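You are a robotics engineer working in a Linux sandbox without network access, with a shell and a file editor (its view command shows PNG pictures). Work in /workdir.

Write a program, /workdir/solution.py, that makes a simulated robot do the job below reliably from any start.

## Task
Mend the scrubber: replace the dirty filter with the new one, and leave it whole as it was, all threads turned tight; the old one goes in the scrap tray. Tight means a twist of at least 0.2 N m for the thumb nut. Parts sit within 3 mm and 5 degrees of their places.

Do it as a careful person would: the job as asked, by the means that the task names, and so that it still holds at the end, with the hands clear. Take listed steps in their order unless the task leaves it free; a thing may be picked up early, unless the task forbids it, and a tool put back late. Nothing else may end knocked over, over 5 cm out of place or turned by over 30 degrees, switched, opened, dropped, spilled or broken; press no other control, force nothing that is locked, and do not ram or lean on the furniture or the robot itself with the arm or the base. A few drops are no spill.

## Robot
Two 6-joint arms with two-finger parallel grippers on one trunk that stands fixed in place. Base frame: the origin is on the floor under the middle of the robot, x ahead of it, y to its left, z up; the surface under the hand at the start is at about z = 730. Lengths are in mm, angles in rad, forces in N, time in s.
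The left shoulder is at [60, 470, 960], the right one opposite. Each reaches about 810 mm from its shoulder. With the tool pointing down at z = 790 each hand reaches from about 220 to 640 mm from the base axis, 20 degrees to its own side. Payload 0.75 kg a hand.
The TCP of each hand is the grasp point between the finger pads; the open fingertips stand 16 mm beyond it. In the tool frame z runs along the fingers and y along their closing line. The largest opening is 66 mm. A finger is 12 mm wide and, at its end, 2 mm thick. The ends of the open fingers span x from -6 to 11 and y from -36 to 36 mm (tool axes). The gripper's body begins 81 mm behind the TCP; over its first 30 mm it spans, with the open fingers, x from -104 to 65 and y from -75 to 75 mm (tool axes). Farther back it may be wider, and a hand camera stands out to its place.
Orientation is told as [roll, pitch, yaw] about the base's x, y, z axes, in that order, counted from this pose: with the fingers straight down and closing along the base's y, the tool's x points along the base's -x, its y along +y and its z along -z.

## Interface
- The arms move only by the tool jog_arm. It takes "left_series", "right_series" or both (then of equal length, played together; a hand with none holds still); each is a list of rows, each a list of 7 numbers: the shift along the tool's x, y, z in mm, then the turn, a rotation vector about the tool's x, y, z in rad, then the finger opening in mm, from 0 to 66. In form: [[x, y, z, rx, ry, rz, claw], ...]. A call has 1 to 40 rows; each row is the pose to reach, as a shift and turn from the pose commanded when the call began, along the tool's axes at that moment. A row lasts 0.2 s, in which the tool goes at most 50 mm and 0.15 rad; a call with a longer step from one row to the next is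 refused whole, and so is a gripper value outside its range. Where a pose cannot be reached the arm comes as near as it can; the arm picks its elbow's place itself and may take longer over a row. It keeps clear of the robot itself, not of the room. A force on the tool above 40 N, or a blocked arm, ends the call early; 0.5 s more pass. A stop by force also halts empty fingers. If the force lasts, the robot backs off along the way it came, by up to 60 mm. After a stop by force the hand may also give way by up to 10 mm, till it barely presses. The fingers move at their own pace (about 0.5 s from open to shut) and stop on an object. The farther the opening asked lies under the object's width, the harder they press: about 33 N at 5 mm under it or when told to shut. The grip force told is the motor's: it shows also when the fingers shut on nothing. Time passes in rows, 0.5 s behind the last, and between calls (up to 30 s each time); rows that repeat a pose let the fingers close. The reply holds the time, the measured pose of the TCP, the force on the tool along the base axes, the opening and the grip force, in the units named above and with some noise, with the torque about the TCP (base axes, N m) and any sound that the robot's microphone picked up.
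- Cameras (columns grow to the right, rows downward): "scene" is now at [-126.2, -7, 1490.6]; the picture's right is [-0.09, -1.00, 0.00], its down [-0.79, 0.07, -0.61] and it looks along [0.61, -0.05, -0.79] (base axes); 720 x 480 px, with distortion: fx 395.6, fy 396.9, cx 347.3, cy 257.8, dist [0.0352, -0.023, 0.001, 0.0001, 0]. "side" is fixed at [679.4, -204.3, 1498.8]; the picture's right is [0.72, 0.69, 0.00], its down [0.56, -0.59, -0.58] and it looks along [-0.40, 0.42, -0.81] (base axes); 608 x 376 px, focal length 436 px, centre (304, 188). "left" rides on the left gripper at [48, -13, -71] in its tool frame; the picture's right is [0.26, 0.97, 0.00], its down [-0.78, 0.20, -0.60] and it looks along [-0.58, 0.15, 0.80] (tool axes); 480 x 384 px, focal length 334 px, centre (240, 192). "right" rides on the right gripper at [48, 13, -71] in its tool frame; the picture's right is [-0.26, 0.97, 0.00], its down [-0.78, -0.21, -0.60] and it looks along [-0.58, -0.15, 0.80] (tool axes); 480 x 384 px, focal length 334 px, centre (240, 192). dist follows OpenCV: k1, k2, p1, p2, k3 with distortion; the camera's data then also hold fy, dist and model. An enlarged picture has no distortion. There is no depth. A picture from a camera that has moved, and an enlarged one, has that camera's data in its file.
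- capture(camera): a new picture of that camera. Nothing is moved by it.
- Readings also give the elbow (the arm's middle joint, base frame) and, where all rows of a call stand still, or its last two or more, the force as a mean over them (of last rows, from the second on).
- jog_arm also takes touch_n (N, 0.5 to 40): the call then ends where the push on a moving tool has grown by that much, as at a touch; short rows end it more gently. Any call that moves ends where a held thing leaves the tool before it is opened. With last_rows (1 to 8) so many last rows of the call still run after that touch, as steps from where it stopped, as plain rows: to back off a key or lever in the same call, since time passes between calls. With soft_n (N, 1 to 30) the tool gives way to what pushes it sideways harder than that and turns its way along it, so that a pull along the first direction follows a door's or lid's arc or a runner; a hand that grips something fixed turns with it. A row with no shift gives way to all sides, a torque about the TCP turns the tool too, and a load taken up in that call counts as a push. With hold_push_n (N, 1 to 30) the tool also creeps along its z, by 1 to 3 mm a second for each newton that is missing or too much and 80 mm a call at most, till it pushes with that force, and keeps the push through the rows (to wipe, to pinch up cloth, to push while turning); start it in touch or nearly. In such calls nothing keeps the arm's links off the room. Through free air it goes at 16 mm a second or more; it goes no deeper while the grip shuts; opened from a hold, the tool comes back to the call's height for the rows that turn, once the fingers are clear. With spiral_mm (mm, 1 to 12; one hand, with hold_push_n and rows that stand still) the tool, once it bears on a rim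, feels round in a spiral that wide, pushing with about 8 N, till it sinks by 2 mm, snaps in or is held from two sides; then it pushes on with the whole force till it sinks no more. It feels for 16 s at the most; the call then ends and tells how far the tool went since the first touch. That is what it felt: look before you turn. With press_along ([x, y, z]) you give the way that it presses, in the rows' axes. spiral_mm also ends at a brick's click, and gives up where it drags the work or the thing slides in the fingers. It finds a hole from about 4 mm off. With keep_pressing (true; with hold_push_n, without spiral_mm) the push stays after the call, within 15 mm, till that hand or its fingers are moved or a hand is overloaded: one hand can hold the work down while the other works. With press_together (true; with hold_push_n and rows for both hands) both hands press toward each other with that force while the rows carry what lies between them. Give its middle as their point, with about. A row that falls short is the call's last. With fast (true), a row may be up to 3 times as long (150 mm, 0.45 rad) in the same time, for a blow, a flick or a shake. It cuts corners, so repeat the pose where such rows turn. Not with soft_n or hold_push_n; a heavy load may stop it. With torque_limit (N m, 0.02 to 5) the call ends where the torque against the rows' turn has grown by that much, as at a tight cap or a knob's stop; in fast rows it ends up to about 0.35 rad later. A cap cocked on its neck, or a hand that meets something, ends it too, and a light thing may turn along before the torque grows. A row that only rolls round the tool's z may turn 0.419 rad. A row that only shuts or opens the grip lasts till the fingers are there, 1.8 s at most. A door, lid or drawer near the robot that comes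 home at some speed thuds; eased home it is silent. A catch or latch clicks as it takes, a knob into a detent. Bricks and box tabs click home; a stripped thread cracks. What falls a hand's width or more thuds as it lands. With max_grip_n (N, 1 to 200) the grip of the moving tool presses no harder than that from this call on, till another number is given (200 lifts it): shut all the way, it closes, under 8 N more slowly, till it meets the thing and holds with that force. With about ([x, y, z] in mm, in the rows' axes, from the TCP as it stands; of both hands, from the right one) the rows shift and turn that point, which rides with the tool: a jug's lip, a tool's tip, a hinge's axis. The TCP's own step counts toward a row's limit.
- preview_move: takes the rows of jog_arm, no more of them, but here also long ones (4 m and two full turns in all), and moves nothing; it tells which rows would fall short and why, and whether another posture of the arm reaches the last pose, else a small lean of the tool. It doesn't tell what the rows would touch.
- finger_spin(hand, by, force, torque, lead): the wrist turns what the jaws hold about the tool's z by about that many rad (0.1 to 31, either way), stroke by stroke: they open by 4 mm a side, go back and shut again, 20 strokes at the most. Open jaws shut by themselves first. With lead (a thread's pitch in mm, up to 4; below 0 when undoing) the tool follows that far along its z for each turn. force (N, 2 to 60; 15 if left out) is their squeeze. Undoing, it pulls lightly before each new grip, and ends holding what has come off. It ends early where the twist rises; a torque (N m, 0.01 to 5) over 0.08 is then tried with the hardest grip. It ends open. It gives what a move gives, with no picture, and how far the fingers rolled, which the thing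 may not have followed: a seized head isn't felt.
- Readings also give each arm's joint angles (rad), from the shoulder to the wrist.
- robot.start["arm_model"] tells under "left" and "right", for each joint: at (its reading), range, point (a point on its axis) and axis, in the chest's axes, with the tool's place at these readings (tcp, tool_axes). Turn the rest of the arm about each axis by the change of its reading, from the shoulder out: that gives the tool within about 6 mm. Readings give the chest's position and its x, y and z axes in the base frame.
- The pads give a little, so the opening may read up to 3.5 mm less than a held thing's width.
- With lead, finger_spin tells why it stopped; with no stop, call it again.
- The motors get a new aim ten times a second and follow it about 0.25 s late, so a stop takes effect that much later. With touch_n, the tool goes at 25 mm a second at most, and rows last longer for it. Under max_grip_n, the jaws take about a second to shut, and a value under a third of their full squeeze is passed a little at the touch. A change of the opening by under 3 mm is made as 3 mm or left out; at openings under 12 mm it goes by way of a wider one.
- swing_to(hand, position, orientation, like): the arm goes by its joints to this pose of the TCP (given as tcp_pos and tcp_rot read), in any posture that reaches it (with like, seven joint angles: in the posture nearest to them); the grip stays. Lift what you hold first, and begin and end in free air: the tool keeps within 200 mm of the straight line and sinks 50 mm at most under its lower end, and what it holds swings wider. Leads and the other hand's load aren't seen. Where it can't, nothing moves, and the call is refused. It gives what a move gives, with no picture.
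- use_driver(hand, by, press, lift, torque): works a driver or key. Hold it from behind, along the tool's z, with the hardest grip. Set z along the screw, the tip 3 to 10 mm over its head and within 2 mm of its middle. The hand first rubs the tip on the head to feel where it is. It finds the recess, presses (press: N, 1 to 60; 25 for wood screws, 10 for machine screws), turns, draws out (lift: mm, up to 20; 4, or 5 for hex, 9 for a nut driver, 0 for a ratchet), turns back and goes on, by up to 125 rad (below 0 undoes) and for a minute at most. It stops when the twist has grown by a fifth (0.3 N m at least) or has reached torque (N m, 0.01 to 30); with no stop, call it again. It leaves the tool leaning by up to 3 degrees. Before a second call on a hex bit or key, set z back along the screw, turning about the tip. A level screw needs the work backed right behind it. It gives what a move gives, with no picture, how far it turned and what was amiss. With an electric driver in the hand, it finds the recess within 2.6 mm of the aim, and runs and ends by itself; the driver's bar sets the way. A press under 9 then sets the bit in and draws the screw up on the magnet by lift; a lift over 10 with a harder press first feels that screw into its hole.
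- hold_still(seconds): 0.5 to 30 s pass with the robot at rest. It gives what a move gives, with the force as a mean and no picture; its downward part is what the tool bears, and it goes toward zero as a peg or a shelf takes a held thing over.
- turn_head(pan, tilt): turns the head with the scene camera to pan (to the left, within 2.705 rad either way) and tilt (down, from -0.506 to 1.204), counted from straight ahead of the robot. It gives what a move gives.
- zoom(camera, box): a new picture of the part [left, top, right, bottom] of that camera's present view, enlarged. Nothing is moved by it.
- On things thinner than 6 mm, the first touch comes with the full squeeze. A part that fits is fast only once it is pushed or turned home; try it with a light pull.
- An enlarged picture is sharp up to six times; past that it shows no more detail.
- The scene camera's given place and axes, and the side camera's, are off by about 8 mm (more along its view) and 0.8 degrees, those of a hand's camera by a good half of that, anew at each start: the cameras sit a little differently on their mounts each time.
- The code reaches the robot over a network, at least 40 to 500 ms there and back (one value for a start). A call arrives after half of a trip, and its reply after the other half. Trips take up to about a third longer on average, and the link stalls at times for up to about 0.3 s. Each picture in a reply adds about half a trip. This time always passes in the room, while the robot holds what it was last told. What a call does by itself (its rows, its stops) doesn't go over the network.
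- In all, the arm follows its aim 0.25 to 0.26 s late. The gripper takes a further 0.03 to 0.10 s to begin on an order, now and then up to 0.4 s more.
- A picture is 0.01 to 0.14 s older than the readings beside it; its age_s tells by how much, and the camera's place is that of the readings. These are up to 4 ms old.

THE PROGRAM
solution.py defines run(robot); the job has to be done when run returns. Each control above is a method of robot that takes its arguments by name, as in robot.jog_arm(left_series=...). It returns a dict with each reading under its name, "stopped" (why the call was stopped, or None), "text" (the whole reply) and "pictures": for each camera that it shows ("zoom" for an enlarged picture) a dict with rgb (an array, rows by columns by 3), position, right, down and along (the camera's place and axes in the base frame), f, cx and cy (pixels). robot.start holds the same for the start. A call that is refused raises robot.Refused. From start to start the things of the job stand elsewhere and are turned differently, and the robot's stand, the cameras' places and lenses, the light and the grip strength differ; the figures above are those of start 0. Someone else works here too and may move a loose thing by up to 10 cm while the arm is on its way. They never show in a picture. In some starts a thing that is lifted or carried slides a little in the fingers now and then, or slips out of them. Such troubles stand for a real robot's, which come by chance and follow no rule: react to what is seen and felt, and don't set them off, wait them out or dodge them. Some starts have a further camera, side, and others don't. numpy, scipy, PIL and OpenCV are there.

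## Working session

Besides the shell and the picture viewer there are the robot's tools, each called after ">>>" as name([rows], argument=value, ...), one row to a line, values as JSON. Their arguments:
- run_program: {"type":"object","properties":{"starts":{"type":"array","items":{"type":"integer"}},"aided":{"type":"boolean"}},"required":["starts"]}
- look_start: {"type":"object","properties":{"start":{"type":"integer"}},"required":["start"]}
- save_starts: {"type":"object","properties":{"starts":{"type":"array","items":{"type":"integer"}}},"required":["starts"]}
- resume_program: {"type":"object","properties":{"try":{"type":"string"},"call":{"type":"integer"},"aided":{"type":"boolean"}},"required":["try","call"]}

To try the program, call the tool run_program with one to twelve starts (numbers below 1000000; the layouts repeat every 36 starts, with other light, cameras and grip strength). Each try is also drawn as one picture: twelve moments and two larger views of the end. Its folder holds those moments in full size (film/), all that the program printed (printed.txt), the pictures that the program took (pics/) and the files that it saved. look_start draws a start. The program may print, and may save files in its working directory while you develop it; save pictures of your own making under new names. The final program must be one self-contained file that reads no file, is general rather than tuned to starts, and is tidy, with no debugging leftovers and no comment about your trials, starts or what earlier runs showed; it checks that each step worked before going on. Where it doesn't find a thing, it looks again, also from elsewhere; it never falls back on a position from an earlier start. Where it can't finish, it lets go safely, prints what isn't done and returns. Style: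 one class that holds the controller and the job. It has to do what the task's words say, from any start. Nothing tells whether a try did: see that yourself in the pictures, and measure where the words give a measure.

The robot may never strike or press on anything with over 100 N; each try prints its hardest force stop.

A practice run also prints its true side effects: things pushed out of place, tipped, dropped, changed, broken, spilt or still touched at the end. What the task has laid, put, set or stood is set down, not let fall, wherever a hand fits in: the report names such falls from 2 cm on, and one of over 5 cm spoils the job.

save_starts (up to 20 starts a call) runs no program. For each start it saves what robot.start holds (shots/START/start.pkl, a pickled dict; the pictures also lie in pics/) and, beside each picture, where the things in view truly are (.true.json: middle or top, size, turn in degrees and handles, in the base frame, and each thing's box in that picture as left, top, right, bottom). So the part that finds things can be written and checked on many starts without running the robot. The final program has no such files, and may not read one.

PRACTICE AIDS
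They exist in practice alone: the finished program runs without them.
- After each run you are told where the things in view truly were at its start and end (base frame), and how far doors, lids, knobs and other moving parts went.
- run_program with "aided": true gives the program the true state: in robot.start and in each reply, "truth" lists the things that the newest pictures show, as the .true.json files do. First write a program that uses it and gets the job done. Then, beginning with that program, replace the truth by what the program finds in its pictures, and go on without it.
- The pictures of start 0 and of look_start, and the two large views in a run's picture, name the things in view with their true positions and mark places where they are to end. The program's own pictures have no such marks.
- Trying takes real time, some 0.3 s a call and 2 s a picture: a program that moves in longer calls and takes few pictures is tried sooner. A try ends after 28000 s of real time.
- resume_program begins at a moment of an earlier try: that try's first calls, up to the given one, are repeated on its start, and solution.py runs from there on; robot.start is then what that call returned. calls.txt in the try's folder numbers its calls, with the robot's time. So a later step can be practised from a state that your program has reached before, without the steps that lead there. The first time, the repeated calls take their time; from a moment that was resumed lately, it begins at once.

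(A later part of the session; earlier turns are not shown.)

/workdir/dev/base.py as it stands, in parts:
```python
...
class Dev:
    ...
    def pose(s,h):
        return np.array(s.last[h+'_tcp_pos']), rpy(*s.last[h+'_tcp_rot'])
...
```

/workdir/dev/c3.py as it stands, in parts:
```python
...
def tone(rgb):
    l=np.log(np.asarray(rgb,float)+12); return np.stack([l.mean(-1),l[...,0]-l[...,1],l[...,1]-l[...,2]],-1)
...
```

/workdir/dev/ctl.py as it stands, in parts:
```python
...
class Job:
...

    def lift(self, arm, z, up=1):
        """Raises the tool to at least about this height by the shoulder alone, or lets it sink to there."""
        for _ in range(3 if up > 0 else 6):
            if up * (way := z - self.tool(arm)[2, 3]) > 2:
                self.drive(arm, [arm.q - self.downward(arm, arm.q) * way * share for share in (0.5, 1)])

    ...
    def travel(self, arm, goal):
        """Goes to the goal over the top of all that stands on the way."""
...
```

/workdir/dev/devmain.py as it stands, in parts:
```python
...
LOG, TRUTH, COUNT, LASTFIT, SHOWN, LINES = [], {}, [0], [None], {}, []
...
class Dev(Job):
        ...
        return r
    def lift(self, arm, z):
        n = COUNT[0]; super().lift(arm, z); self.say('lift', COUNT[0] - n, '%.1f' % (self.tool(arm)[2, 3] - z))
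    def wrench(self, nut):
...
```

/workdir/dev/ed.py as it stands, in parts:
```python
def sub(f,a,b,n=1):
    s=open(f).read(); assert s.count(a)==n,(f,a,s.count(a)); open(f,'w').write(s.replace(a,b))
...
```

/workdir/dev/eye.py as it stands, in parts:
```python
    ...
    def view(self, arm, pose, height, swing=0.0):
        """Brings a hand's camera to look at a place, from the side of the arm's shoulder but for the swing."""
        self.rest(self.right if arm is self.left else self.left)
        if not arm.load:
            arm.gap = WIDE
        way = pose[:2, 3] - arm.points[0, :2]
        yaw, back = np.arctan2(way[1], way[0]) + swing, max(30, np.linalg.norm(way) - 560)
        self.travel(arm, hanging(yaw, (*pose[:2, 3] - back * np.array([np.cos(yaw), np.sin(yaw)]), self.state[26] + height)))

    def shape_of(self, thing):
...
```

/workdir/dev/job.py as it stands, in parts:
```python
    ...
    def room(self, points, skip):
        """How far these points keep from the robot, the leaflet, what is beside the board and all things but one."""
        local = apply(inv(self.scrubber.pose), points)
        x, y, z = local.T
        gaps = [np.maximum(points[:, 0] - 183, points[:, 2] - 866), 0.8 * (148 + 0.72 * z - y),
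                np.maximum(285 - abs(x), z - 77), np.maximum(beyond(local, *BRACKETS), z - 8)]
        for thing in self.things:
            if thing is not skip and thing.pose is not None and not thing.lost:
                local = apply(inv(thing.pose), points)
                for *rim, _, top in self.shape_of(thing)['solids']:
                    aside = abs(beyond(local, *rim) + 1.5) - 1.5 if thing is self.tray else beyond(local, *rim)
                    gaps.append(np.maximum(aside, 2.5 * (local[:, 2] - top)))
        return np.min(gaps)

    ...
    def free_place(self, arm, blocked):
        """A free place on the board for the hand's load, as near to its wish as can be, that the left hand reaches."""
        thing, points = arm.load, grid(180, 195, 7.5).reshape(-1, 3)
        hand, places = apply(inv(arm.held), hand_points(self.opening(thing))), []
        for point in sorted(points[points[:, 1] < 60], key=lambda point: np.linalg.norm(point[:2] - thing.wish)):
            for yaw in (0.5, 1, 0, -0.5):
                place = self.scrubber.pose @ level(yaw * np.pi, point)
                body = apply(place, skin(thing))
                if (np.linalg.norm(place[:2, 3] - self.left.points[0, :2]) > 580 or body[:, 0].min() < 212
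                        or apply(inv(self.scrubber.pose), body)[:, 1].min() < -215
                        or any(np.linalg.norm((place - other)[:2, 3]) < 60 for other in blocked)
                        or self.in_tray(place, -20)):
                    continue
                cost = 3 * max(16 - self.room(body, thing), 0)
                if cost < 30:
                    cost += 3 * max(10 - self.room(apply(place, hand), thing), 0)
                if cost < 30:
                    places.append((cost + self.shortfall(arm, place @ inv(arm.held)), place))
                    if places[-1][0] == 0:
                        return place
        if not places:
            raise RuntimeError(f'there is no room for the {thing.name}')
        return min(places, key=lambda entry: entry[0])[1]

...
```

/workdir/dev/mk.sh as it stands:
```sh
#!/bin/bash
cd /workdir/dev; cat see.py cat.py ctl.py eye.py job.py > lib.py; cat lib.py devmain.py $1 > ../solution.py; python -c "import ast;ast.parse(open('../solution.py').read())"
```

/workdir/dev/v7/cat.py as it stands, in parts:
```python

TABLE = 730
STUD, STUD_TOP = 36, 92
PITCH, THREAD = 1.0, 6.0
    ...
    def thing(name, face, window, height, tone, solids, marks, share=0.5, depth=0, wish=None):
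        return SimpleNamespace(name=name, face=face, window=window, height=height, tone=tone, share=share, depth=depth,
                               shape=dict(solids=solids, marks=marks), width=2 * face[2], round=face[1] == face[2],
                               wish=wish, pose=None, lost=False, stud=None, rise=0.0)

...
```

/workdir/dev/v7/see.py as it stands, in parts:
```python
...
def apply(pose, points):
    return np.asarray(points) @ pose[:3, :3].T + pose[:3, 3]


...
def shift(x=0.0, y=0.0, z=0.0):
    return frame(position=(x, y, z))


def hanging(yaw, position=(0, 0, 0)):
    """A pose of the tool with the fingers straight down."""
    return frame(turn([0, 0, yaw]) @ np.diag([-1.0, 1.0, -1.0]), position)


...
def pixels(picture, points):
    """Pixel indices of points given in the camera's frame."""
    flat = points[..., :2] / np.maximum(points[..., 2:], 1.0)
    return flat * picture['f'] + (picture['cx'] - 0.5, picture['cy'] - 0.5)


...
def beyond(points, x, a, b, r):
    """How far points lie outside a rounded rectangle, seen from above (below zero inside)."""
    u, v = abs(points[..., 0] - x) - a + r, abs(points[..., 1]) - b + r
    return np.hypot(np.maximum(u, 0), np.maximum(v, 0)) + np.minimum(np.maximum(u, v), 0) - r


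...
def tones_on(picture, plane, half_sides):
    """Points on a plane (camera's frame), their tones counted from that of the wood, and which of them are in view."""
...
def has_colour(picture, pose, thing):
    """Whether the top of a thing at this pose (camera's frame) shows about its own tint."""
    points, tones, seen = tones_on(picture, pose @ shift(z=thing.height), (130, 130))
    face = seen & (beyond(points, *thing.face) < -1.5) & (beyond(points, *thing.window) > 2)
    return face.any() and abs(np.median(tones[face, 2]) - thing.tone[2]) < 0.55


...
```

View /tmp/a.png

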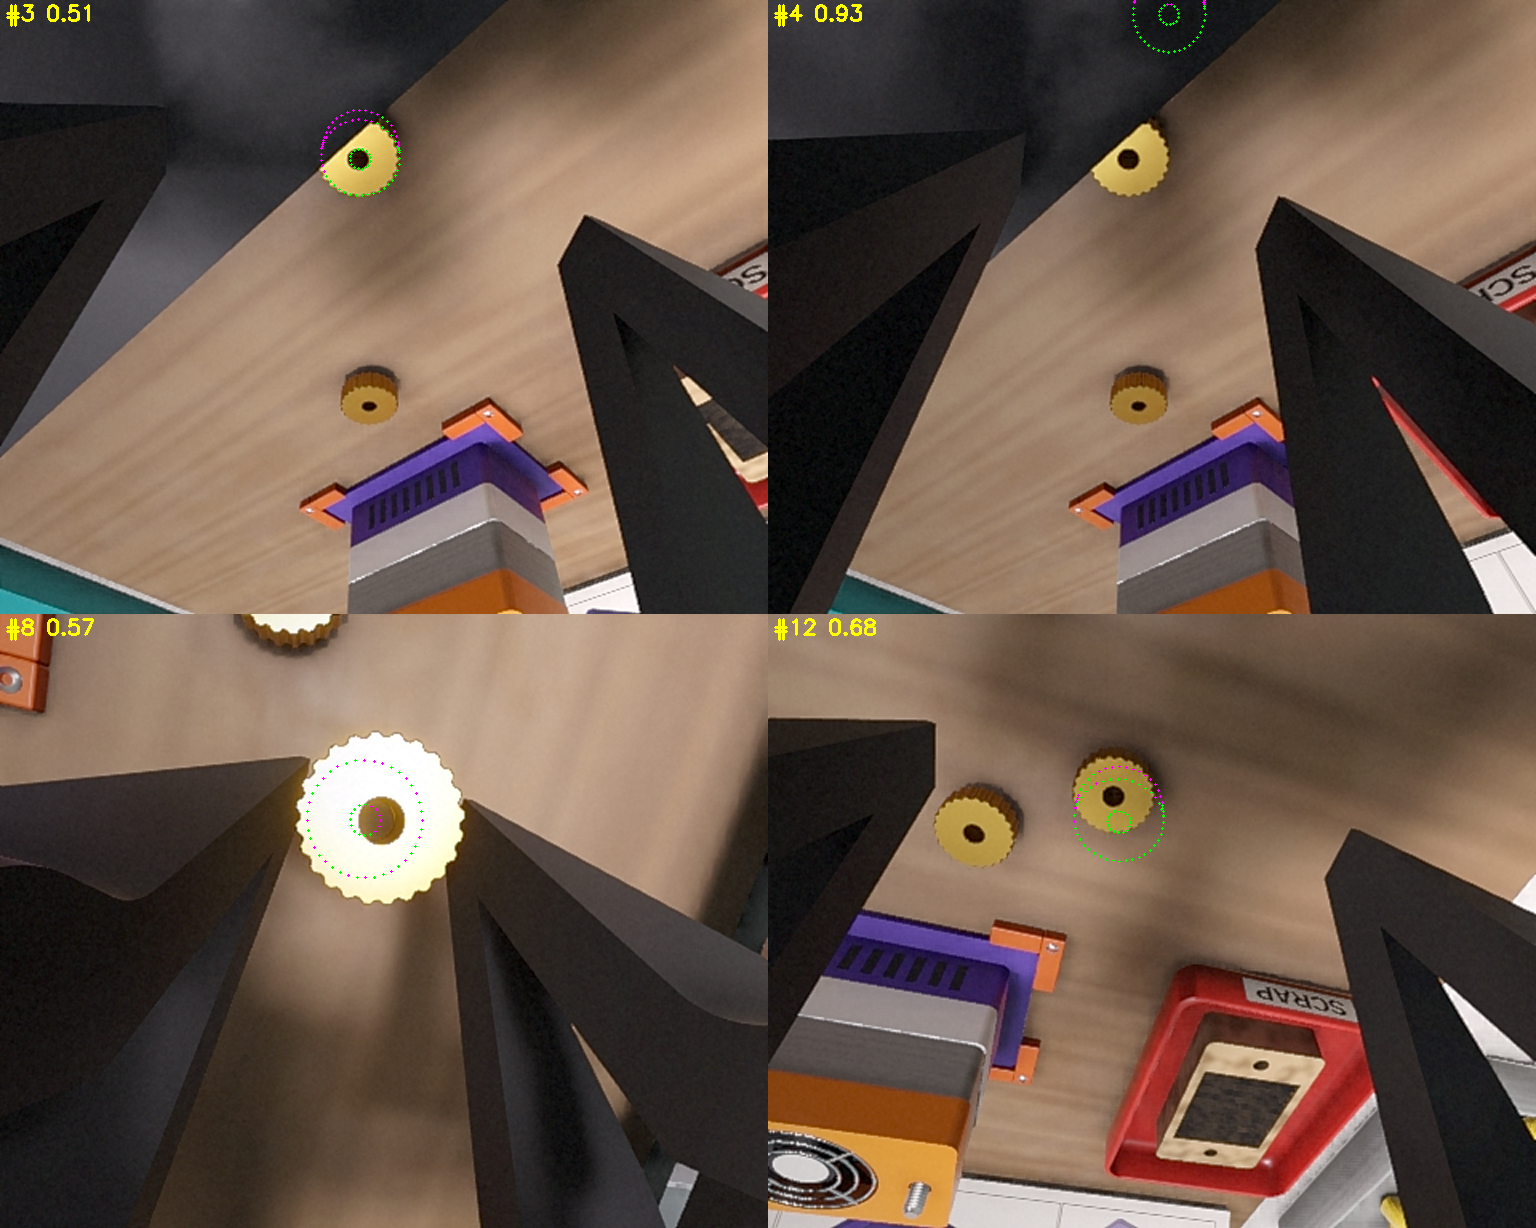

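```bash
cd /workdir/dev; cat ed.py; python - <<'E'
from ed import *
sub('see.py','''    """Whether the top of a thing at this pose (camera's frame) shows about its own tint."""
    points, tones, seen = tones_on(picture, pose @ shift(z=thing.height), (130, 130))
    face = seen & (beyond(points, *thing.face) < -1.5) & (beyond(points, *thing.window) > 2)
    return face.any() and abs(np.median(tones[face, 2]) - thing.tone[2]) < 0.55
''','''    """Whether the top of a thing at this pose (camera's frame) shows about its own tint, or glares as brass does."""
    top = pose @ shift(z=thing.height)
    points, tones, seen = tones_on(picture, top, (130, 130))
    face = seen & (beyond(points, *thing.face) < -1.5) & (beyond(points, *thing.window) > 2)
    u, v = pixels(picture, apply(top, points[face])).astype(int).T
    return face.any() and (abs(np.median(tones[face, 2]) - thing.tone[2]) < 0.55 or thing.round and np.median(picture['rgb'][v, u, 1]) > 238)
''')
sub('eye.py','''        self.travel(arm, hanging(yaw, (*pose[:2, 3] - back * np.array([np.cos(yaw), np.sin(yaw)]), self.state[26] + height)))
''','''        x, y = pose[:2, 3] - back * np.array([np.cos(yaw), np.sin(yaw)])
        self.travel(arm, hanging(yaw, (max(x, TRUNK + 50), y, self.state[26] + height)))
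''')
sub('job.py','points[:, 0] - 183,','points[:, 0] - TRUNK,')
sub('job.py','body[:, 0].min() < 212','body[:, 0].min() < TRUNK + 29')
sub('cat.py','TABLE = 730\n','TABLE, TRUNK = 730, 183\n')
sub('devmain.py','''    def lift(self, arm, z):
        n = COUNT[0]; super().lift(arm, z);''','''    def lift(self, arm, z, up=1):
        n = COUNT[0]; super().lift(arm, z, up);''')
E
./mk.sh m.py; mkdir -p v8; cp see.py cat.py ctl.py eye.py job.py v8/; python t5.py 0 2>&1 | tail -20
```

```text
def sub(f,a,b,n=1):
    s=open(f).read(); assert s.count(a)==n,(f,a,s.count(a)); open(f,'w').write(s.replace(a,b))
def between(f,a,b,new):
    s=open(f).read(); i=s.index(a); j=s.index(b,i) if b else len(s); open(f,'w').write(s[:i]+new+s[j:])
 0 380,85 new( 121  -19  -50) ( -30 -120   90)( -52  -82   90)(-180 -112   90)(  38 -112   90)[l 0.00 0 r16 s0] far0 2s
```

>>> run_program(starts=[142,143,144,145,146,147,148,149,150,151,152,153], aided=true)

```text
start 142: the program ran to its end; ended at 433 s after 233 calls; force stops 0; side effects: none; picture: runs/030_start142/film.png
truly, at the start (base frame, mm): filter middle [437.0, -159.0, 748.0], turned 80.0 degrees; carbon cartridge middle [430.0, 35.0, 796.0], turned -90.0 degrees; scrubber fan middle [430.0, 35.0, 815.0], turned -90.0 degrees; thumb nut middle [430.0, 71.0, 829.0], turned -90.0 degrees; thumb nut middle [430.0, -1.0, 829.0], turned -90.0 degrees; dirty filter middle [430.0, 35.0, 776.0], turned -90.0 degrees; scrap top [450.0, 200.0, 743.0], turned -90.0 degrees; pump spray bottle middle [340.0, 317.0, 785.0], turned -90.0 degrees; scrap tray middle [450.0, 200.0, 751.0], turned -90.0 degrees; bed adhesive stick middle [340.0, 383.0, 773.0], turned -90.0 degrees; adhesive cap middle [272.0,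 315.0, 742.0], turned -90.0 degrees; spray cap middle [272.0, 375.0, 743.0], turned -90.0 degrees; air scrubber base middle [430.0, 35.0, 785.0], turned -90.0 degrees; yellow cloth middle [479.0, 415.0, 756.0], its own corners [[490.0, 419.0, 735.0], [581.0, 361.0, 772.0], [542.0, 378.0, 764.0], [405.0, 457.0, 731.0]], 22% lying open; rag tray middle [510.0, 387.0, 747.0], turned -90.0 degrees; air scrubber project board middle [495.0, 35.0, 737.0], turned -90.0 degrees
truly, at the end (base frame, mm): filter middle [437.0, -159.0, 748.0], turned 80.0 degrees; carbon cartridge middle [430.0, 35.0, 796.0], turned -90.0 degrees; scrubber fan middle [430.0, 35.0, 815.0], turned -91.0 degrees; thumb nut middle [296.0, 71.0, 745.0], turned -19.0 degrees; thumb nut middle [430.0, -1.0, 830.0], turned -87.0 degrees; dirty filter middle [430.0, 35.0, 776.0], turned -90.0 degrees; scrap top [450.0, 200.0, 743.0], turned -90.0 degrees; pump spray bottle middle [340.0, 317.0, 785.0], turned -90.0 degrees; bed adhesive stick middle [340.0, 383.0, 773.0], turned -90.0 degrees; spray cap middle [272.0, 375.0, 743.0], turned -90.0 degrees; adhesive cap middle [272.0, 315.0, 742.0], turned -90.0 degrees; cleaning caddy middle [375.0, -321.0, 747.0], turned -90.0 degrees; yellow cloth middle [479.0, 415.0, 756.0], its own corners [[490.0, 419.0, 735.0], [581.0, 361.0, 772.0], [542.0, 378.0, 764.0], [405.0, 457.0, 731.0]], 22% lying open; switch lead plug middle [326.0, -547.0, 735.0], turned -180.0 degrees; fan lead plug middle [238.0, -539.0, 735.0], turned -180.0 degrees; scrap tray middle [450.0, 200.0, 751.0], turned -90.0 degrees
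167 Trying again: the scrubber has shifted.
178 Trying again: the scrubber has shifted.
187 Trying again: the scrubber has shifted.
196 Trying again: the scrubber has shifted.
205 Trying again: the scrubber has shifted.
213 Trying again: the scrubber has shifted.
222 Trying again: the scrubber has shifted.
232 Trying again: the scrubber has shifted.
233 Stopped because it went wrong too often. Not done: take off the right nut; take off the fan; take off the cartridge; lay the dirty filter in the scrap tray; fit the new filter; fit the cartridge; fit the fan; tighten the left nut; tighten the right nut; check the work.
233 t 433.0 cpu 88

start 143: the program ran to its end; ended at 1391 s after 760 calls; force stops 0; side effects: none; picture: runs/030_start143/film.png
truly, at the start (base frame, mm): filter middle [327.0, -145.0, 748.0], turned -135.0 degrees; carbon cartridge middle [430.0, 35.0, 796.0], turned -90.0 degrees; scrubber fan middle [430.0, 35.0, 815.0], turned -90.0 degrees; thumb nut middle [430.0, 71.0, 829.0], turned -90.0 degrees; thumb nut middle [430.0, -1.0, 829.0], turned -90.0 degrees; dirty filter middle [430.0, 35.0, 776.0], turned -90.0 degrees; scrap top [450.0, 200.0, 743.0], turned -90.0 degrees; pump spray bottle middle [340.0, 317.0, 785.0], turned -90.0 degrees; scrap tray middle [450.0, 200.0, 751.0], turned -90.0 degrees; bed adhesive stick middle [340.0, 383.0, 773.0], turned -90.0 degrees; adhesive cap middle [272.0, 315.0, 742.0], turned -90.0 degrees; spray cap middle [272.0, 375.0, 743.0], turned -90.0 degrees; air scrubber base middle [430.0, 35.0, 785.0], turned -90.0 degrees; yellow cloth middle [479.0, 415.0, 756.0], its own corners [[490.0, 419.0, 735.0], [581.0, 361.0, 772.0], [542.0, 378.0, 764.0], [406.0, 457.0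, 731.0]], 22% lying open; rag tray middle [510.0, 387.0, 747.0], turned -90.0 degrees; air scrubber project board middle [495.0, 35.0, 737.0], turned -90.0 degrees
truly, at the end (base frame, mm): filter middle [431.0, 34.0, 776.0], turned 90.0 degrees; carbon cartridge middle [430.0, 34.0, 796.0], turned -91.0 degrees; scrubber fan middle [430.0, 35.0, 815.0], turned -91.0 degrees; thumb nut middle [430.0, 71.0, 829.0], turned 111.0 degrees; thumb nut middle [430.0, -1.0, 829.0], turned 94.0 degrees; dirty filter middle [450.0, 199.0, 752.0], turned 0.0 degrees; scrap top [450.0, 200.0, 743.0], turned -90.0 degrees; pump spray bottle middle [340.0, 317.0, 785.0], turned -90.0 degrees; bed adhesive stick middle [340.0, 383.0, 773.0], turned -90.0 degrees; spray cap middle [272.0, 375.0, 743.0], turned -90.0 degrees; adhesive cap middle [272.0, 315.0, 742.0], turned -90.0 degrees; cleaning caddy middle [375.0, -321.0, 747.0], turned -90.0 degrees; yellow cloth middle [479.0, 415.0, 756.0], its own corners [[490.0, 419.0, 735.0], [581.0, 361.0, 772.0], [542.0, 378.0, 764.0], [406.0, 457.0, 731.0]], 22% lying open; fan lead plug middle [238.0, -539.0, 735.0], turned 180.0 degrees; switch lead plug middle [326.0, -547.0, 735.0], turned 180.0 degrees; motor lead plug middle [282.0, -563.0, 735.0], turned 180.0 degrees
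760 The scrubber has its new filter, both nuts are tight and the dirty filter lies in the scrap tray.
760 t 1391.1 cpu 82

start 144: the program ran to its end; ended at 1131 s after 730 calls; force stops 0; side effects: none; picture: runs/030_start144/film.png
truly, at the start (base frame, mm): filter middle [361.0, -36.0, 748.0], turned -140.0 degrees; carbon cartridge middle [380.0, 85.0, 796.0], turned -90.0 degrees; scrubber fan middle [380.0, 85.0, 815.0], turned -90.0 degrees; thumb nut middle [380.0, 121.0, 829.0], turned -90.0 degrees; thumb nut middle [380.0, 49.0, 829.0], turned -90.0 degrees; dirty filter middle [380.0, 85.0, 776.0], turned -90.0 degrees; scrap top [400.0, 250.0, 743.0], turned -90.0 degrees; pump spray bottle middle [290.0, 367.0, 785.0], turned -90.0 degrees; yellow cloth middle [429.0, 465.0, 756.0], its own corners [[440.0, 469.0, 735.0], [531.0, 411.0, 772.0], [492.0, 428.0, 764.0], [356.0, 507.0, 731.0]], 22% lying open; bed adhesive stick middle [290.0, 433.0, 773.0], turned -90.0 degrees; scrap tray middle [400.0, 250.0, 751.0], turned -90.0 degrees; rag tray middle [460.0, 437.0, 747.0], turned -90.0 degrees; air scrubber base middle [380.0, 85.0, 785.0], turned -90.0 degrees; adhesive cap middle [222.0, 365.0, 742.0], turned -90.0 degrees; spray cap middle [222.0, 425.0, 743.0], turned -90.0 degrees; air scrubber project board middle [445.0, 85.0, 737.0], turned -90.0 degrees
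truly, at the end (base frame, mm): filter middle [380.0, 84.0, 776.0], turned -90.0 degrees; carbon cartridge middle [381.0, 84.0, 796.0], turned -90.0 degrees; scrubber fan middle [380.0, 85.0, 815.0], turned -90.0 degrees; thumb nut middle [380.0, 121.0, 829.0], turned 150.0 degrees; thumb nut middle [380.0, 49.0, 829.0], turned 109.0 degrees; dirty filter middle [403.0, 247.0, 752.0], turned -2.0 degrees; scrap top [400.0, 250.0, 743.0], turned -90.0 degrees; pump spray bottle middle [290.0, 367.0, 785.0], turned -90.0 degrees; bed adhesive stick middle [290.0, 433.0, 773.0], turned -90.0 degrees; adhesive cap middle [222.0, 365.0, 742.0], turned -90.0 degrees; cleaning caddy middle [325.0, -271.0, 747.0], turned -90.0 degrees; spray cap middle [222.0, 425.0, 743.0], turned -90.0 degrees; switch lead plug middle [276.0, -497.0, 735.0], turned 180.0 degrees; scrap tray middle [400.0, 250.0, 751.0], turned -90.0 degrees; motor lead plug middle [388.0, -457.0, 735.0], turned -90.0 degrees; yellow cloth middle [429.0, 465.0, 756.0], its own corners [[440.0, 469.0, 735.0], [531.0, 411.0, 772.0], [492.0, 428.0, 764.0], [356.0, 507.0, 731.0]], 22% lying open
730 The scrubber has its new filter, both nuts are tight and the dirty filter lies in the scrap tray.
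730 t 1130.4 cpu 69

start 145: the program ran to its end; ended at 1398 s after 746 calls; force stops 0; side effects: none; picture: runs/030_start145/film.png
truly, at the start (base frame, mm): filter middle [461.0, -3.0, 748.0], turned 141.0 degrees; carbon cartridge middle [430.0, 135.0, 796.0], turned -90.0 degrees; scrubber fan middle [430.0, 135.0, 815.0], turned -90.0 degrees; thumb nut middle [430.0, 171.0, 829.0], turned -90.0 degrees; thumb nut middle [430.0, 99.0, 829.0], turned -90.0 degrees; dirty filter middle [430.0, 135.0, 776.0], turned -90.0 degrees; scrap top [450.0, 300.0, 743.0], turned -90.0 degrees; air scrubber base middle [430.0, 135.0, 785.0], turned -90.0 degrees; air scrubber project board middle [495.0, 135.0, 737.0], turned -90.0 degrees; cleaning caddy middle [375.0, -221.0, 747.0], turned -90.0 degrees; pump spray bottle middle [340.0, 417.0, 785.0], turned -90.0 degrees; round dusting brush middle [552.0, -165.0, 773.0], turned -90.0 degrees; scrap tray middle [450.0, 300.0, 751.0], turned -90.0 degrees; bed adhesive stick middle [340.0, 483.0, 773.0], turned -90.0 degrees; adhesive cap middle [272.0, 415.0, 742.0], turned -90.0 degrees; scrubber leaflet middle [674.0, 135.0, 872.0], turned -90.0 degrees
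truly, at the end (base frame, mm): filter middle [430.0, 135.0, 776.0], turned 89.0 degrees; carbon cartridge middle [430.0, 135.0, 796.0], turned -91.0 degrees; scrubber fan middle [430.0, 136.0, 815.0], turned -91.0 degrees; thumb nut middle [430.0, 171.0, 829.0], turned 116.0 degrees; thumb nut middle [430.0, 99.0, 829.0], turned 111.0 degrees; dirty filter middle [443.0, 295.0, 752.0], turned 2.0 degrees; scrap top [450.0, 300.0, 743.0], turned -90.0 degrees; pump spray bottle middle [340.0, 417.0, 785.0], turned -90.0 degrees; adhesive cap middle [272.0, 415.0, 742.0], turned -90.0 degrees; bed adhesive stick middle [340.0, 483.0, 773.0], turned -90.0 degrees; spray cap middle [272.0, 475.0, 743.0], turned -90.0 degrees; switch lead plug middle [326.0, -447.0, 735.0], turned -180.0 degrees; fan lead plug middle [238.0, -439.0, 735.0], turned -180.0 degrees; motor lead plug middle [282.0, -463.0, 735.0], turned -180.0 degrees; motor lead plug middle [438.0, -407.0, 735.0], turned -90.0 degrees; scrap tray middle [450.0, 300.0, 751.0], turned -90.0 degrees
325 Trying again: the new filter is no longer where it was.
746 The scrubber has its new filter, both nuts are tight and the dirty filter lies in the scrap tray.
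746 t 1397.3 cpu 69

start 146: the program ran to its end; ended at 1493 s after 776 calls; force stops 0; side effects: none; picture: runs/030_start146/film.png
truly, at the start (base frame, mm): filter middle [316.0, -25.0, 748.0], turned -160.0 degrees; carbon cartridge middle [380.0, 85.0, 796.0], turned -90.0 degrees; scrubber fan middle [380.0, 85.0, 815.0], turned -90.0 degrees; thumb nut middle [380.0, 121.0, 829.0], turned -90.0 degrees; thumb nut middle [380.0, 49.0, 829.0], turned -90.0 degrees; dirty filter middle [380.0, 85.0, 776.0], turned -90.0 degrees; scrap top [400.0, 250.0, 743.0], turned -90.0 degrees; air scrubber base middle [380.0, 85.0, 785.0], turned -90.0 degrees; air scrubber project board middle [445.0, 85.0, 737.0], turned -90.0 degrees; round dusting brush middle [502.0, -215.0, 773.0], turned -90.0 degrees; cleaning caddy middle [325.0, -271.0, 747.0], turned -90.0 degrees; pump spray bottle middle [290.0, 367.0, 785.0], turned -90.0 degrees; scrubber leaflet middle [624.0, 85.0, 872.0], turned -90.0 degrees; scrap tray middle [400.0, 250.0, 751.0], turned -90.0 degrees; bed adhesive stick middle [290.0, 433.0, 773.0], turned -90.0 degrees; adhesive cap middle [222.0, 365.0, 742.0], turned -90.0 degrees
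truly, at the end (base frame, mm): filter middle [380.0, 84.0, 776.0], turned 89.0 degrees; carbon cartridge middle [380.0, 84.0, 796.0], turned -91.0 degrees; scrubber fan middle [379.0, 84.0, 815.0], turned -91.0 degrees; thumb nut middle [380.0, 121.0, 829.0], turned 153.0 degrees; thumb nut middle [379.0, 49.0, 829.0], turned 101.0 degrees; dirty filter middle [396.0, 250.0, 752.0], turned 0.0 degrees; scrap top [400.0, 250.0, 743.0], turned -90.0 degrees; pump spray bottle middle [290.0, 367.0, 785.0], turned -90.0 degrees; bed adhesive stick middle [290.0, 433.0, 773.0], turned -90.0 degrees; adhesive cap middle [222.0, 365.0, 742.0], turned -90.0 degrees; spray cap middle [222.0, 425.0, 743.0], turned -90.0 degrees; cleaning caddy middle [325.0, -271.0, 747.0], turned -90.0 degrees; yellow cloth middle [429.0, 465.0, 756.0], its own corners [[440.0, 469.0, 735.0], [531.0, 411.0, 772.0], [492.0, 428.0, 764.0], [356.0, 507.0, 731.0]], 22% lying open; scrap tray middle [400.0, 250.0, 751.0], turned -90.0 degrees; motor lead plug middle [388.0, -457.0, 735.0], turned -90.0 degrees; switch lead plug middle [276.0, -497.0, 735.0], turned 180.0 degrees
776 The scrubber has its new filter, both nuts are tight and the dirty filter lies in the scrap tray.
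776 t 1493.1 cpu 86

start 147: the program ran to its end; ended at 1333 s after 825 calls; force stops 0; side effects: none; picture: runs/030_start147/film.png
truly, at the start (base frame, mm): filter middle [490.0, -89.0, 748.0], turned 74.0 degrees; carbon cartridge middle [430.0, 35.0, 796.0], turned -90.0 degrees; scrubber fan middle [430.0, 35.0, 815.0], turned -90.0 degrees; thumb nut middle [430.0, 71.0, 829.0], turned -90.0 degrees; thumb nut middle [430.0, -1.0, 829.0], turned -90.0 degrees; dirty filter middle [430.0, 35.0, 776.0], turned -90.0 degrees; scrap top [450.0, 200.0, 743.0], turned -90.0 degrees; pump spray bottle middle [340.0, 317.0, 785.0], turned -90.0 degrees; bed adhesive stick middle [340.0, 383.0, 773.0], turned -90.0 degrees; scrap tray middle [450.0, 200.0, 751.0], turned -90.0 degrees; adhesive cap middle [272.0, 315.0, 742.0], turned -90.0 degrees; spray cap middle [272.0, 375.0, 743.0], turned -90.0 degrees; air scrubber base middle [430.0, 35.0, 785.0], turned -90.0 degrees; yellow cloth middle [479.0, 415.0, 756.0], its own corners [[490.0, 419.0, 735.0], [581.0, 361.0, 772.0], [542.0, 378.0, 764.0], [405.0, 457.0, 731.0]], 22% lying open; rag tray middle [510.0, 387.0, 747.0], turned -90.0 degrees; air scrubber project board middle [495.0, 35.0, 737.0], turned -90.0 degrees
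truly, at the end (base frame, mm): filter middle [429.0, 36.0, 776.0], turned -91.0 degrees; carbon cartridge middle [430.0, 36.0, 796.0], turned -91.0 degrees; scrubber fan middle [430.0, 36.0, 815.0], turned -91.0 degrees; thumb nut middle [430.0, 72.0, 829.0], turned 111.0 degrees; thumb nut middle [429.0, 0.0, 829.0], turned 82.0 degrees; dirty filter middle [447.0, 200.0, 752.0], turned 2.0 degrees; scrap top [450.0, 200.0, 743.0], turned -90.0 degrees; pump spray bottle middle [340.0, 317.0, 785.0], turned -90.0 degrees; bed adhesive stick middle [340.0, 383.0, 773.0], turned -90.0 degrees; spray cap middle [272.0, 375.0, 743.0], turned -90.0 degrees; adhesive cap middle [272.0, 315.0, 742.0], turned -90.0 degrees; cleaning caddy middle [375.0, -321.0, 747.0], turned -90.0 degrees; yellow cloth middle [479.0, 415.0, 756.0], its own corners [[490.0, 419.0, 735.0], [581.0, 361.0, 772.0], [542.0, 378.0, 764.0], [405.0, 457.0, 731.0]], 22% lying open; switch lead plug middle [326.0, -547.0, 735.0], turned -180.0 degrees; fan lead plug middle [238.0, -539.0, 735.0], turned -180.0 degrees; motor lead plug middle [438.0, -507.0, 735.0], turned -90.0 degrees
825 The scrubber has its new filter, both nuts are tight and the dirty filter lies in the scrap tray.
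825 t 1332.6 cpu 77

start 148: the program ran to its end; ended at 1281 s after 873 calls; force stops 0; side effects: none; picture: runs/030_start148/film.png
truly, at the start (base frame, mm): filter middle [334.0, -81.0, 748.0], turned -158.0 degrees; carbon cartridge middle [430.0, 35.0, 796.0], turned -90.0 degrees; scrubber fan middle [430.0, 35.0, 815.0], turned -90.0 degrees; thumb nut middle [430.0, 71.0, 829.0], turned -90.0 degrees; thumb nut middle [430.0, -1.0, 829.0], turned -90.0 degrees; dirty filter middle [430.0, 35.0, 776.0], turned -90.0 degrees; scrap top [450.0, 200.0, 743.0], turned -90.0 degrees; pump spray bottle middle [340.0, 317.0, 785.0], turned -90.0 degrees; air scrubber base middle [430.0, 35.0, 785.0], turned -90.0 degrees; scrap tray middle [450.0, 200.0, 751.0], turned -90.0 degrees; adhesive cap middle [272.0, 315.0, 742.0], turned -90.0 degrees; air scrubber project board middle [495.0, 35.0, 737.0], turned -90.0 degrees; bed adhesive stick middle [340.0, 383.0, 773.0], turned -90.0 degrees; spray cap middle [272.0, 375.0, 743.0], turned -90.0 degrees; scrubber leaflet middle [674.0, 35.0, 872.0], turned -90.0 degrees; yellow cloth middle [479.0, 415.0, 756.0], its own corners [[490.0, 419.0, 735.0], [581.0, 361.0, 772.0], [542.0, 378.0, 764.0], [405.0, 457.0, 731.0]], 22% lying open
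truly, at the end (base frame, mm): filter middle [430.0, 35.0, 776.0], turned 89.0 degrees; carbon cartridge middle [430.0, 35.0, 796.0], turned -91.0 degrees; scrubber fan middle [430.0, 35.0, 815.0], turned -91.0 degrees; thumb nut middle [430.0, 71.0, 829.0], turned 111.0 degrees; thumb nut middle [430.0, -1.0, 829.0], turned -178.0 degrees; dirty filter middle [456.0, 202.0, 752.0], turned 0.0 degrees; scrap top [450.0, 200.0, 743.0], turned -90.0 degrees; pump spray bottle middle [340.0, 317.0, 785.0], turned -90.0 degrees; bed adhesive stick middle [340.0, 383.0, 773.0], turned -90.0 degrees; spray cap middle [272.0, 375.0, 743.0], turned -90.0 degrees; adhesive cap middle [272.0, 315.0, 742.0], turned -90.0 degrees; cleaning caddy middle [375.0, -321.0, 747.0], turned -90.0 degrees; yellow cloth middle [479.0, 415.0, 756.0], its own corners [[490.0, 419.0, 735.0], [581.0, 361.0, 772.0], [542.0, 378.0, 764.0], [405.0, 457.0, 731.0]], 22% lying open; fan lead plug middle [238.0, -539.0, 735.0], turned -180.0 degrees; switch lead plug middle [326.0, -547.0, 735.0], turned -180.0 degrees; motor lead plug middle [282.0, -563.0, 735.0], turned -180.0 degrees
194 Trying again: the scrubber has shifted.
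239 Trying again: the left hand was stopped.
251 Trying again: the fingers did not close on the right nut.
259 Trying again: the right nut is not on its stud.
409 Trying again: the cartridge slipped out of the hand.
873 The scrubber has its new filter, both nuts are tight and the dirty filter lies in the scrap tray.
873 t 1280.5 cpu 92

start 149: the program ran to its end; ended at 1284 s after 853 calls; force stops 0; side effects: none; picture: runs/030_start149/film.png
truly, at the start (base frame, mm): filter middle [348.0, -98.0, 748.0], turned 135.0 degrees; carbon cartridge middle [430.0, 35.0, 796.0], turned -90.0 degrees; scrubber fan middle [430.0, 35.0, 815.0], turned -90.0 degrees; thumb nut middle [430.0, 71.0, 829.0], turned -90.0 degrees; thumb nut middle [430.0, -1.0, 829.0], turned -90.0 degrees; dirty filter middle [430.0, 35.0, 776.0], turned -90.0 degrees; scrap top [450.0, 200.0, 743.0], turned -90.0 degrees; air scrubber base middle [430.0, 35.0, 785.0], turned -90.0 degrees; pump spray bottle middle [340.0, 317.0, 785.0], turned -90.0 degrees; air scrubber project board middle [495.0, 35.0, 737.0], turned -90.0 degrees; scrap tray middle [450.0, 200.0, 751.0], turned -90.0 degrees; adhesive cap middle [272.0, 315.0, 742.0], turned -90.0 degrees; cleaning caddy middle [375.0, -321.0, 747.0], turned -90.0 degrees; bed adhesive stick middle [340.0, 383.0, 773.0], turned -90.0 degrees; round dusting brush middle [552.0, -265.0, 773.0], turned -90.0 degrees; spray cap middle [272.0, 375.0, 743.0], turned -90.0 degrees
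truly, at the end (base frame, mm): filter middle [429.0, 35.0, 776.0], turned -91.0 degrees; carbon cartridge middle [430.0, 34.0, 796.0], turned -90.0 degrees; scrubber fan middle [430.0, 35.0, 815.0], turned -90.0 degrees; thumb nut middle [430.0, 71.0, 829.0], turned 108.0 degrees; thumb nut middle [430.0, -1.0, 829.0], turned 90.0 degrees; dirty filter middle [447.0, 200.0, 752.0], turned -1.0 degrees; scrap top [450.0, 200.0, 743.0], turned -90.0 degrees; pump spray bottle middle [340.0, 317.0, 785.0], turned -90.0 degrees; bed adhesive stick middle [340.0, 383.0, 773.0], turned -90.0 degrees; spray cap middle [272.0, 375.0, 743.0], turned -90.0 degrees; adhesive cap middle [272.0, 315.0, 742.0], turned -90.0 degrees; cleaning caddy middle [375.0, -321.0, 747.0], turned -90.0 degrees; yellow cloth middle [479.0, 415.0, 756.0], its own corners [[490.0, 419.0, 735.0], [581.0, 361.0, 772.0], [542.0, 378.0, 764.0], [406.0, 457.0, 731.0]], 22% lying open; fan lead plug middle [238.0, -539.0, 735.0], turned 180.0 degrees; switch lead plug middle [326.0, -547.0, 735.0], turned 180.0 degrees; motor lead plug middle [282.0, -563.0, 735.0], turned 180.0 degrees
450 Trying again: the fan sticks on the studs.
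853 The scrubber has its new filter, both nuts are tight and the dirty filter lies in the scrap tray.
853 t 1283.9 cpu 86

start 150: the program ran to its end; ended at 1071 s after 718 calls; force stops 0; side effects: none; picture: runs/030_start150/film.png
truly, at the start (base frame, mm): filter middle [337.0, -69.0, 748.0], turned 106.0 degrees; carbon cartridge middle [430.0, 35.0, 796.0], turned -90.0 degrees; scrubber fan middle [430.0, 35.0, 815.0], turned -90.0 degrees; thumb nut middle [430.0, 71.0, 829.0], turned -90.0 degrees; thumb nut middle [430.0, -1.0, 829.0], turned -90.0 degrees; dirty filter middle [430.0, 35.0, 776.0], turned -90.0 degrees; scrap top [450.0, 200.0, 743.0], turned -90.0 degrees; pump spray bottle middle [340.0, 317.0, 785.0], turned -90.0 degrees; air scrubber base middle [430.0, 35.0, 785.0], turned -90.0 degrees; scrap tray middle [450.0, 200.0, 751.0], turned -90.0 degrees; bed adhesive stick middle [340.0, 383.0, 773.0], turned -90.0 degrees; adhesive cap middle [272.0, 315.0, 742.0], turned -90.0 degrees; cleaning caddy middle [375.0, -321.0, 747.0], turned -90.0 degrees; round dusting brush middle [552.0, -265.0, 773.0], turned -90.0 degrees; air scrubber project board middle [495.0, 35.0, 737.0], turned -90.0 degrees; spray cap middle [272.0, 375.0, 743.0], turned -90.0 degrees
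truly, at the end (base frame, mm): filter middle [431.0, 35.0, 776.0], turned 89.0 degrees; carbon cartridge middle [431.0, 35.0, 796.0], turned -91.0 degrees; scrubber fan middle [430.0, 35.0, 815.0], turned -91.0 degrees; thumb nut middle [430.0, 71.0, 829.0], turned 110.0 degrees; thumb nut middle [419.0, 0.0, 835.0], turned 78.0 degrees; dirty filter middle [448.0, 198.0, 752.0], turned 0.0 degrees; scrap top [450.0, 200.0, 743.0], turned -90.0 degrees; pump spray bottle middle [340.0, 317.0, 785.0], turned -90.0 degrees; bed adhesive stick middle [340.0, 383.0, 773.0], turned -90.0 degrees; spray cap middle [272.0, 375.0, 743.0], turned -90.0 degrees; adhesive cap middle [272.0, 315.0, 742.0], turned -90.0 degrees; cleaning caddy middle [375.0, -321.0, 747.0], turned -90.0 degrees; yellow cloth middle [479.0, 415.0, 756.0], its own corners [[490.0, 419.0, 735.0], [581.0, 361.0, 772.0], [542.0, 378.0, 764.0], [406.0, 457.0, 731.0]], 22% lying open; fan lead plug middle [238.0, -539.0, 735.0], turned 180.0 degrees; switch lead plug middle [326.0, -547.0, 735.0], turned 180.0 degrees; motor lead plug middle [282.0, -563.0, 735.0], turned 180.0 degrees
624 Trying again: the right nut slipped out of the hand.
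637 Trying again: the right nut is not on its stud.
668 Trying again: the right nut slipped out of the hand.
678 Trying again: the right nut is no longer where it was.
688 Trying again: the right nut is no longer where it was.
702 Trying again: the fingers did not close on the right nut.
707 Trying again: the right nut is no longer where it was.
717 Trying again: the right nut is no longer where it was.
718 Stopped because it went wrong too often. Not done: tighten the right nut; check the work.
718 t 1071.2 cpu 65

start 151: the program ran to its end; ended at 1626 s after 977 calls; force stops 0; side effects: af base was pushed out of place; picture: runs/030_start151/film.png
truly, at the start (base frame, mm): filter middle [530.0, -10.0, 748.0], turned 97.0 degrees; carbon cartridge middle [430.0, 35.0, 796.0], turned -90.0 degrees; scrubber fan middle [430.0, 35.0, 815.0], turned -90.0 degrees; thumb nut middle [430.0, 71.0, 829.0], turned -90.0 degrees; thumb nut middle [430.0, -1.0, 829.0], turned -90.0 degrees; dirty filter middle [430.0, 35.0, 776.0], turned -90.0 degrees; scrap top [450.0, 200.0, 743.0], turned -90.0 degrees; pump spray bottle middle [340.0, 317.0, 785.0], turned -90.0 degrees; bed adhesive stick middle [340.0, 383.0, 773.0], turned -90.0 degrees; scrap tray middle [450.0, 200.0, 751.0], turned -90.0 degrees; adhesive cap middle [272.0, 315.0, 742.0], turned -90.0 degrees; spray cap middle [272.0, 375.0, 743.0], turned -90.0 degrees; air scrubber base middle [430.0, 35.0, 785.0], turned -90.0 degrees; yellow cloth middle [479.0, 415.0, 756.0], its own corners [[490.0, 419.0, 735.0], [581.0, 361.0, 772.0], [542.0, 378.0, 764.0], [405.0, 457.0, 731.0]], 22% lying open; rag tray middle [510.0, 387.0, 747.0], turned -90.0 degrees; air scrubber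 project board middle [495.0, 35.0, 737.0], turned -90.0 degrees
truly, at the end (base frame, mm): filter middle [420.0, -31.0, 782.0], turned -108.0 degrees; carbon cartridge middle [419.0, -33.0, 802.0], turned 72.0 degrees; scrubber fan middle [419.0, -35.0, 821.0], turned 72.0 degrees; thumb nut middle [408.0, -70.0, 832.0], turned -89.0 degrees; thumb nut middle [430.0, -2.0, 844.0], turned 75.0 degrees; dirty filter middle [455.0, 204.0, 752.0], turned 0.0 degrees; scrap top [450.0, 200.0, 743.0], turned -90.0 degrees; pump spray bottle middle [340.0, 317.0, 785.0], turned -90.0 degrees; bed adhesive stick middle [340.0, 383.0, 773.0], turned -90.0 degrees; spray cap middle [272.0, 375.0, 743.0], turned -90.0 degrees; adhesive cap middle [272.0, 315.0, 742.0], turned -90.0 degrees; cleaning caddy middle [375.0, -321.0, 747.0], turned -90.0 degrees; yellow cloth middle [479.0, 415.0, 756.0], its own corners [[490.0, 419.0, 735.0], [581.0, 361.0, 772.0], [542.0, 378.0, 764.0], [405.0, 457.0, 731.0]], 22% lying open; fan lead plug middle [238.0, -539.0, 735.0], turned -180.0 degrees; switch lead plug middle [326.0, -547.0, 735.0], turned -180.0 degrees; motor lead plug middle [282.0, -563.0, 735.0], turned -180.0 degrees
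223 Trying again: the scrubber has shifted.
367 Trying again: the scrubber is not seen on its seat.
619 Trying again: the fan is no longer where it was.
890 Trying again: the scrubber has shifted.
904 Trying again: the scrubber is not seen on its seat.
916 Trying again: the scrubber is not seen on its seat.
928 Trying again: the scrubber is not seen on its seat.
940 Trying again: the scrubber is not seen on its seat.
952 Trying again: the scrubber is not seen on its seat.
964 Trying again: the scrubber is not seen on its seat.
976 Trying again: the scrubber is not seen on its seat.
977 Stopped because it went wrong too often. Not done: tighten the right nut; check the work.
977 t 1626.2 cpu 144

start 152: the program ran to its end; ended at 634 s after 385 calls; force stops 0; side effects: none; picture: runs/030_start152/film.png
truly, at the start (base frame, mm): filter middle [471.0, -112.0, 748.0], turned 108.0 degrees; carbon cartridge middle [380.0, 35.0, 796.0], turned -90.0 degrees; scrubber fan middle [380.0, 35.0, 815.0], turned -90.0 degrees; thumb nut middle [380.0, 71.0, 829.0], turned -90.0 degrees; thumb nut middle [380.0, -1.0, 829.0], turned -90.0 degrees; dirty filter middle [380.0, 35.0, 776.0], turned -90.0 degrees; scrap top [400.0, 200.0, 743.0], turned -90.0 degrees; pump spray bottle middle [290.0, 317.0, 785.0], turned -90.0 degrees; scrap tray middle [400.0, 200.0, 751.0], turned -90.0 degrees; bed adhesive stick middle [290.0, 383.0, 773.0], turned -90.0 degrees; adhesive cap middle [222.0, 315.0, 742.0], turned -90.0 degrees; air scrubber base middle [380.0, 35.0, 785.0], turned -90.0 degrees; yellow cloth middle [429.0, 415.0, 756.0], its own corners [[440.0, 419.0, 735.0], [531.0, 361.0, 772.0], [492.0, 378.0, 764.0], [356.0, 457.0, 731.0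]], 22% lying open; spray cap middle [222.0, 375.0, 743.0], turned -90.0 degrees; rag tray middle [460.0, 387.0, 747.0], turned -90.0 degrees; air scrubber project board middle [445.0, 35.0, 737.0], turned -90.0 degrees
truly, at the end (base frame, mm): filter middle [258.0, 141.0, 748.0], turned 1.0 degrees; carbon cartridge middle [267.0, -4.0, 750.0], turned 0.0 degrees; scrubber fan middle [268.0, 212.0, 747.0], turned 0.0 degrees; thumb nut middle [258.0, 65.0, 745.0], turned -7.0 degrees; thumb nut middle [296.0, 87.0, 745.0], turned -9.0 degrees; dirty filter middle [401.0, 198.0, 752.0], turned 0.0 degrees; scrap top [400.0, 200.0, 743.0], turned -90.0 degrees; pump spray bottle middle [290.0, 317.0, 785.0], turned -90.0 degrees; bed adhesive stick middle [290.0, 383.0, 773.0], turned -90.0 degrees; cleaning caddy middle [325.0, -321.0, 747.0], turned -90.0 degrees; spray cap middle [222.0, 375.0, 743.0], turned -90.0 degrees; adhesive cap middle [222.0, 315.0, 742.0], turned -90.0 degrees; yellow cloth middle [429.0, 415.0, 756.0], its own corners [[440.0, 419.0, 735.0], [531.0, 361.0, 772.0], [492.0, 378.0, 764.0], [356.0, 457.0, 731.0]], 22% lying open; motor lead plug middle [388.0, -507.0, 735.0], turned -90.0 degrees; round dusting brush middle [502.0, -265.0, 773.0], turned -90.0 degrees; rag tray middle [460.0, 387.0, 747.0], turned -90.0 degrees
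385 Stopped because there is no room for the new filter. Not done: fit the new filter; fit the cartridge; fit the fan; tighten the left nut; tighten the right nut; check the work.
385 t 633.9 cpu 48

start 153: the program ran to its end; ended at 1321 s after 871 calls; force stops 0; side effects: none; picture: runs/030_start153/film.png
truly, at the start (base frame, mm): filter middle [429.0, -98.0, 748.0], turned -95.0 degrees; carbon cartridge middle [480.0, 85.0, 796.0], turned -90.0 degrees; scrubber fan middle [480.0, 85.0, 815.0], turned -90.0 degrees; thumb nut middle [480.0, 121.0, 829.0], turned -90.0 degrees; thumb nut middle [480.0, 49.0, 829.0], turned -90.0 degrees; dirty filter middle [480.0, 85.0, 776.0], turned -90.0 degrees; scrap top [500.0, 250.0, 743.0], turned -90.0 degrees; pump spray bottle middle [390.0, 367.0, 785.0], turned -90.0 degrees; bed adhesive stick middle [390.0, 433.0, 773.0], turned -90.0 degrees; scrap tray middle [500.0, 250.0, 751.0], turned -90.0 degrees; adhesive cap middle [322.0, 365.0, 742.0], turned -90.0 degrees; spray cap middle [322.0, 425.0, 743.0], turned -90.0 degrees; cleaning caddy middle [425.0, -271.0, 747.0], turned -90.0 degrees; air scrubber base middle [480.0, 85.0, 785.0], turned -90.0 degrees; yellow cloth middle [529.0, 465.0, 756.0], its own corners [[540.0, 469.0, 735.0], [631.0, 411.0, 772.0], [592.0, 428.0, 764.0], [456.0, 507.0, 731.0]], 22% lying open; round dusting brush middle [602.0, -215.0, 773.0], turned -90.0 degrees
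truly, at the end (base frame, mm): filter middle [480.0, 85.0, 776.0], turned 90.0 degrees; carbon cartridge middle [479.0, 84.0, 796.0], turned -90.0 degrees; scrubber fan middle [479.0, 84.0, 815.0], turned -90.0 degrees; thumb nut middle [480.0, 121.0, 829.0], turned 113.0 degrees; thumb nut middle [480.0, 49.0, 829.0], turned 132.0 degrees; dirty filter middle [500.0, 252.0, 752.0], turned 0.0 degrees; scrap top [500.0, 250.0, 743.0], turned -90.0 degrees; pump spray bottle middle [390.0, 367.0, 785.0], turned -90.0 degrees; adhesive cap middle [322.0, 365.0, 742.0], turned -90.0 degrees; bed adhesive stick middle [390.0, 433.0, 773.0], turned -90.0 degrees; spray cap middle [322.0, 425.0, 743.0], turned -90.0 degrees; fan lead plug middle [288.0, -489.0, 735.0], turned 180.0 degrees; motor lead plug middle [332.0, -513.0, 735.0], turned 180.0 degrees; switch lead plug middle [376.0, -497.0, 735.0], turned 180.0 degrees; cleaning caddy middle [425.0, -271.0, 747.0], turned -90.0 degrees; scrap tray middle [500.0, 250.0, 751.0], turned -90.0 degrees
643 Trying again: the left hand was stopped.
658 Trying again: the left hand was stopped.
871 The scrubber has its new filter, both nuts are tight and the dirty filter lies in the scrap tray.
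871 t 1321.1 cpu 94
```

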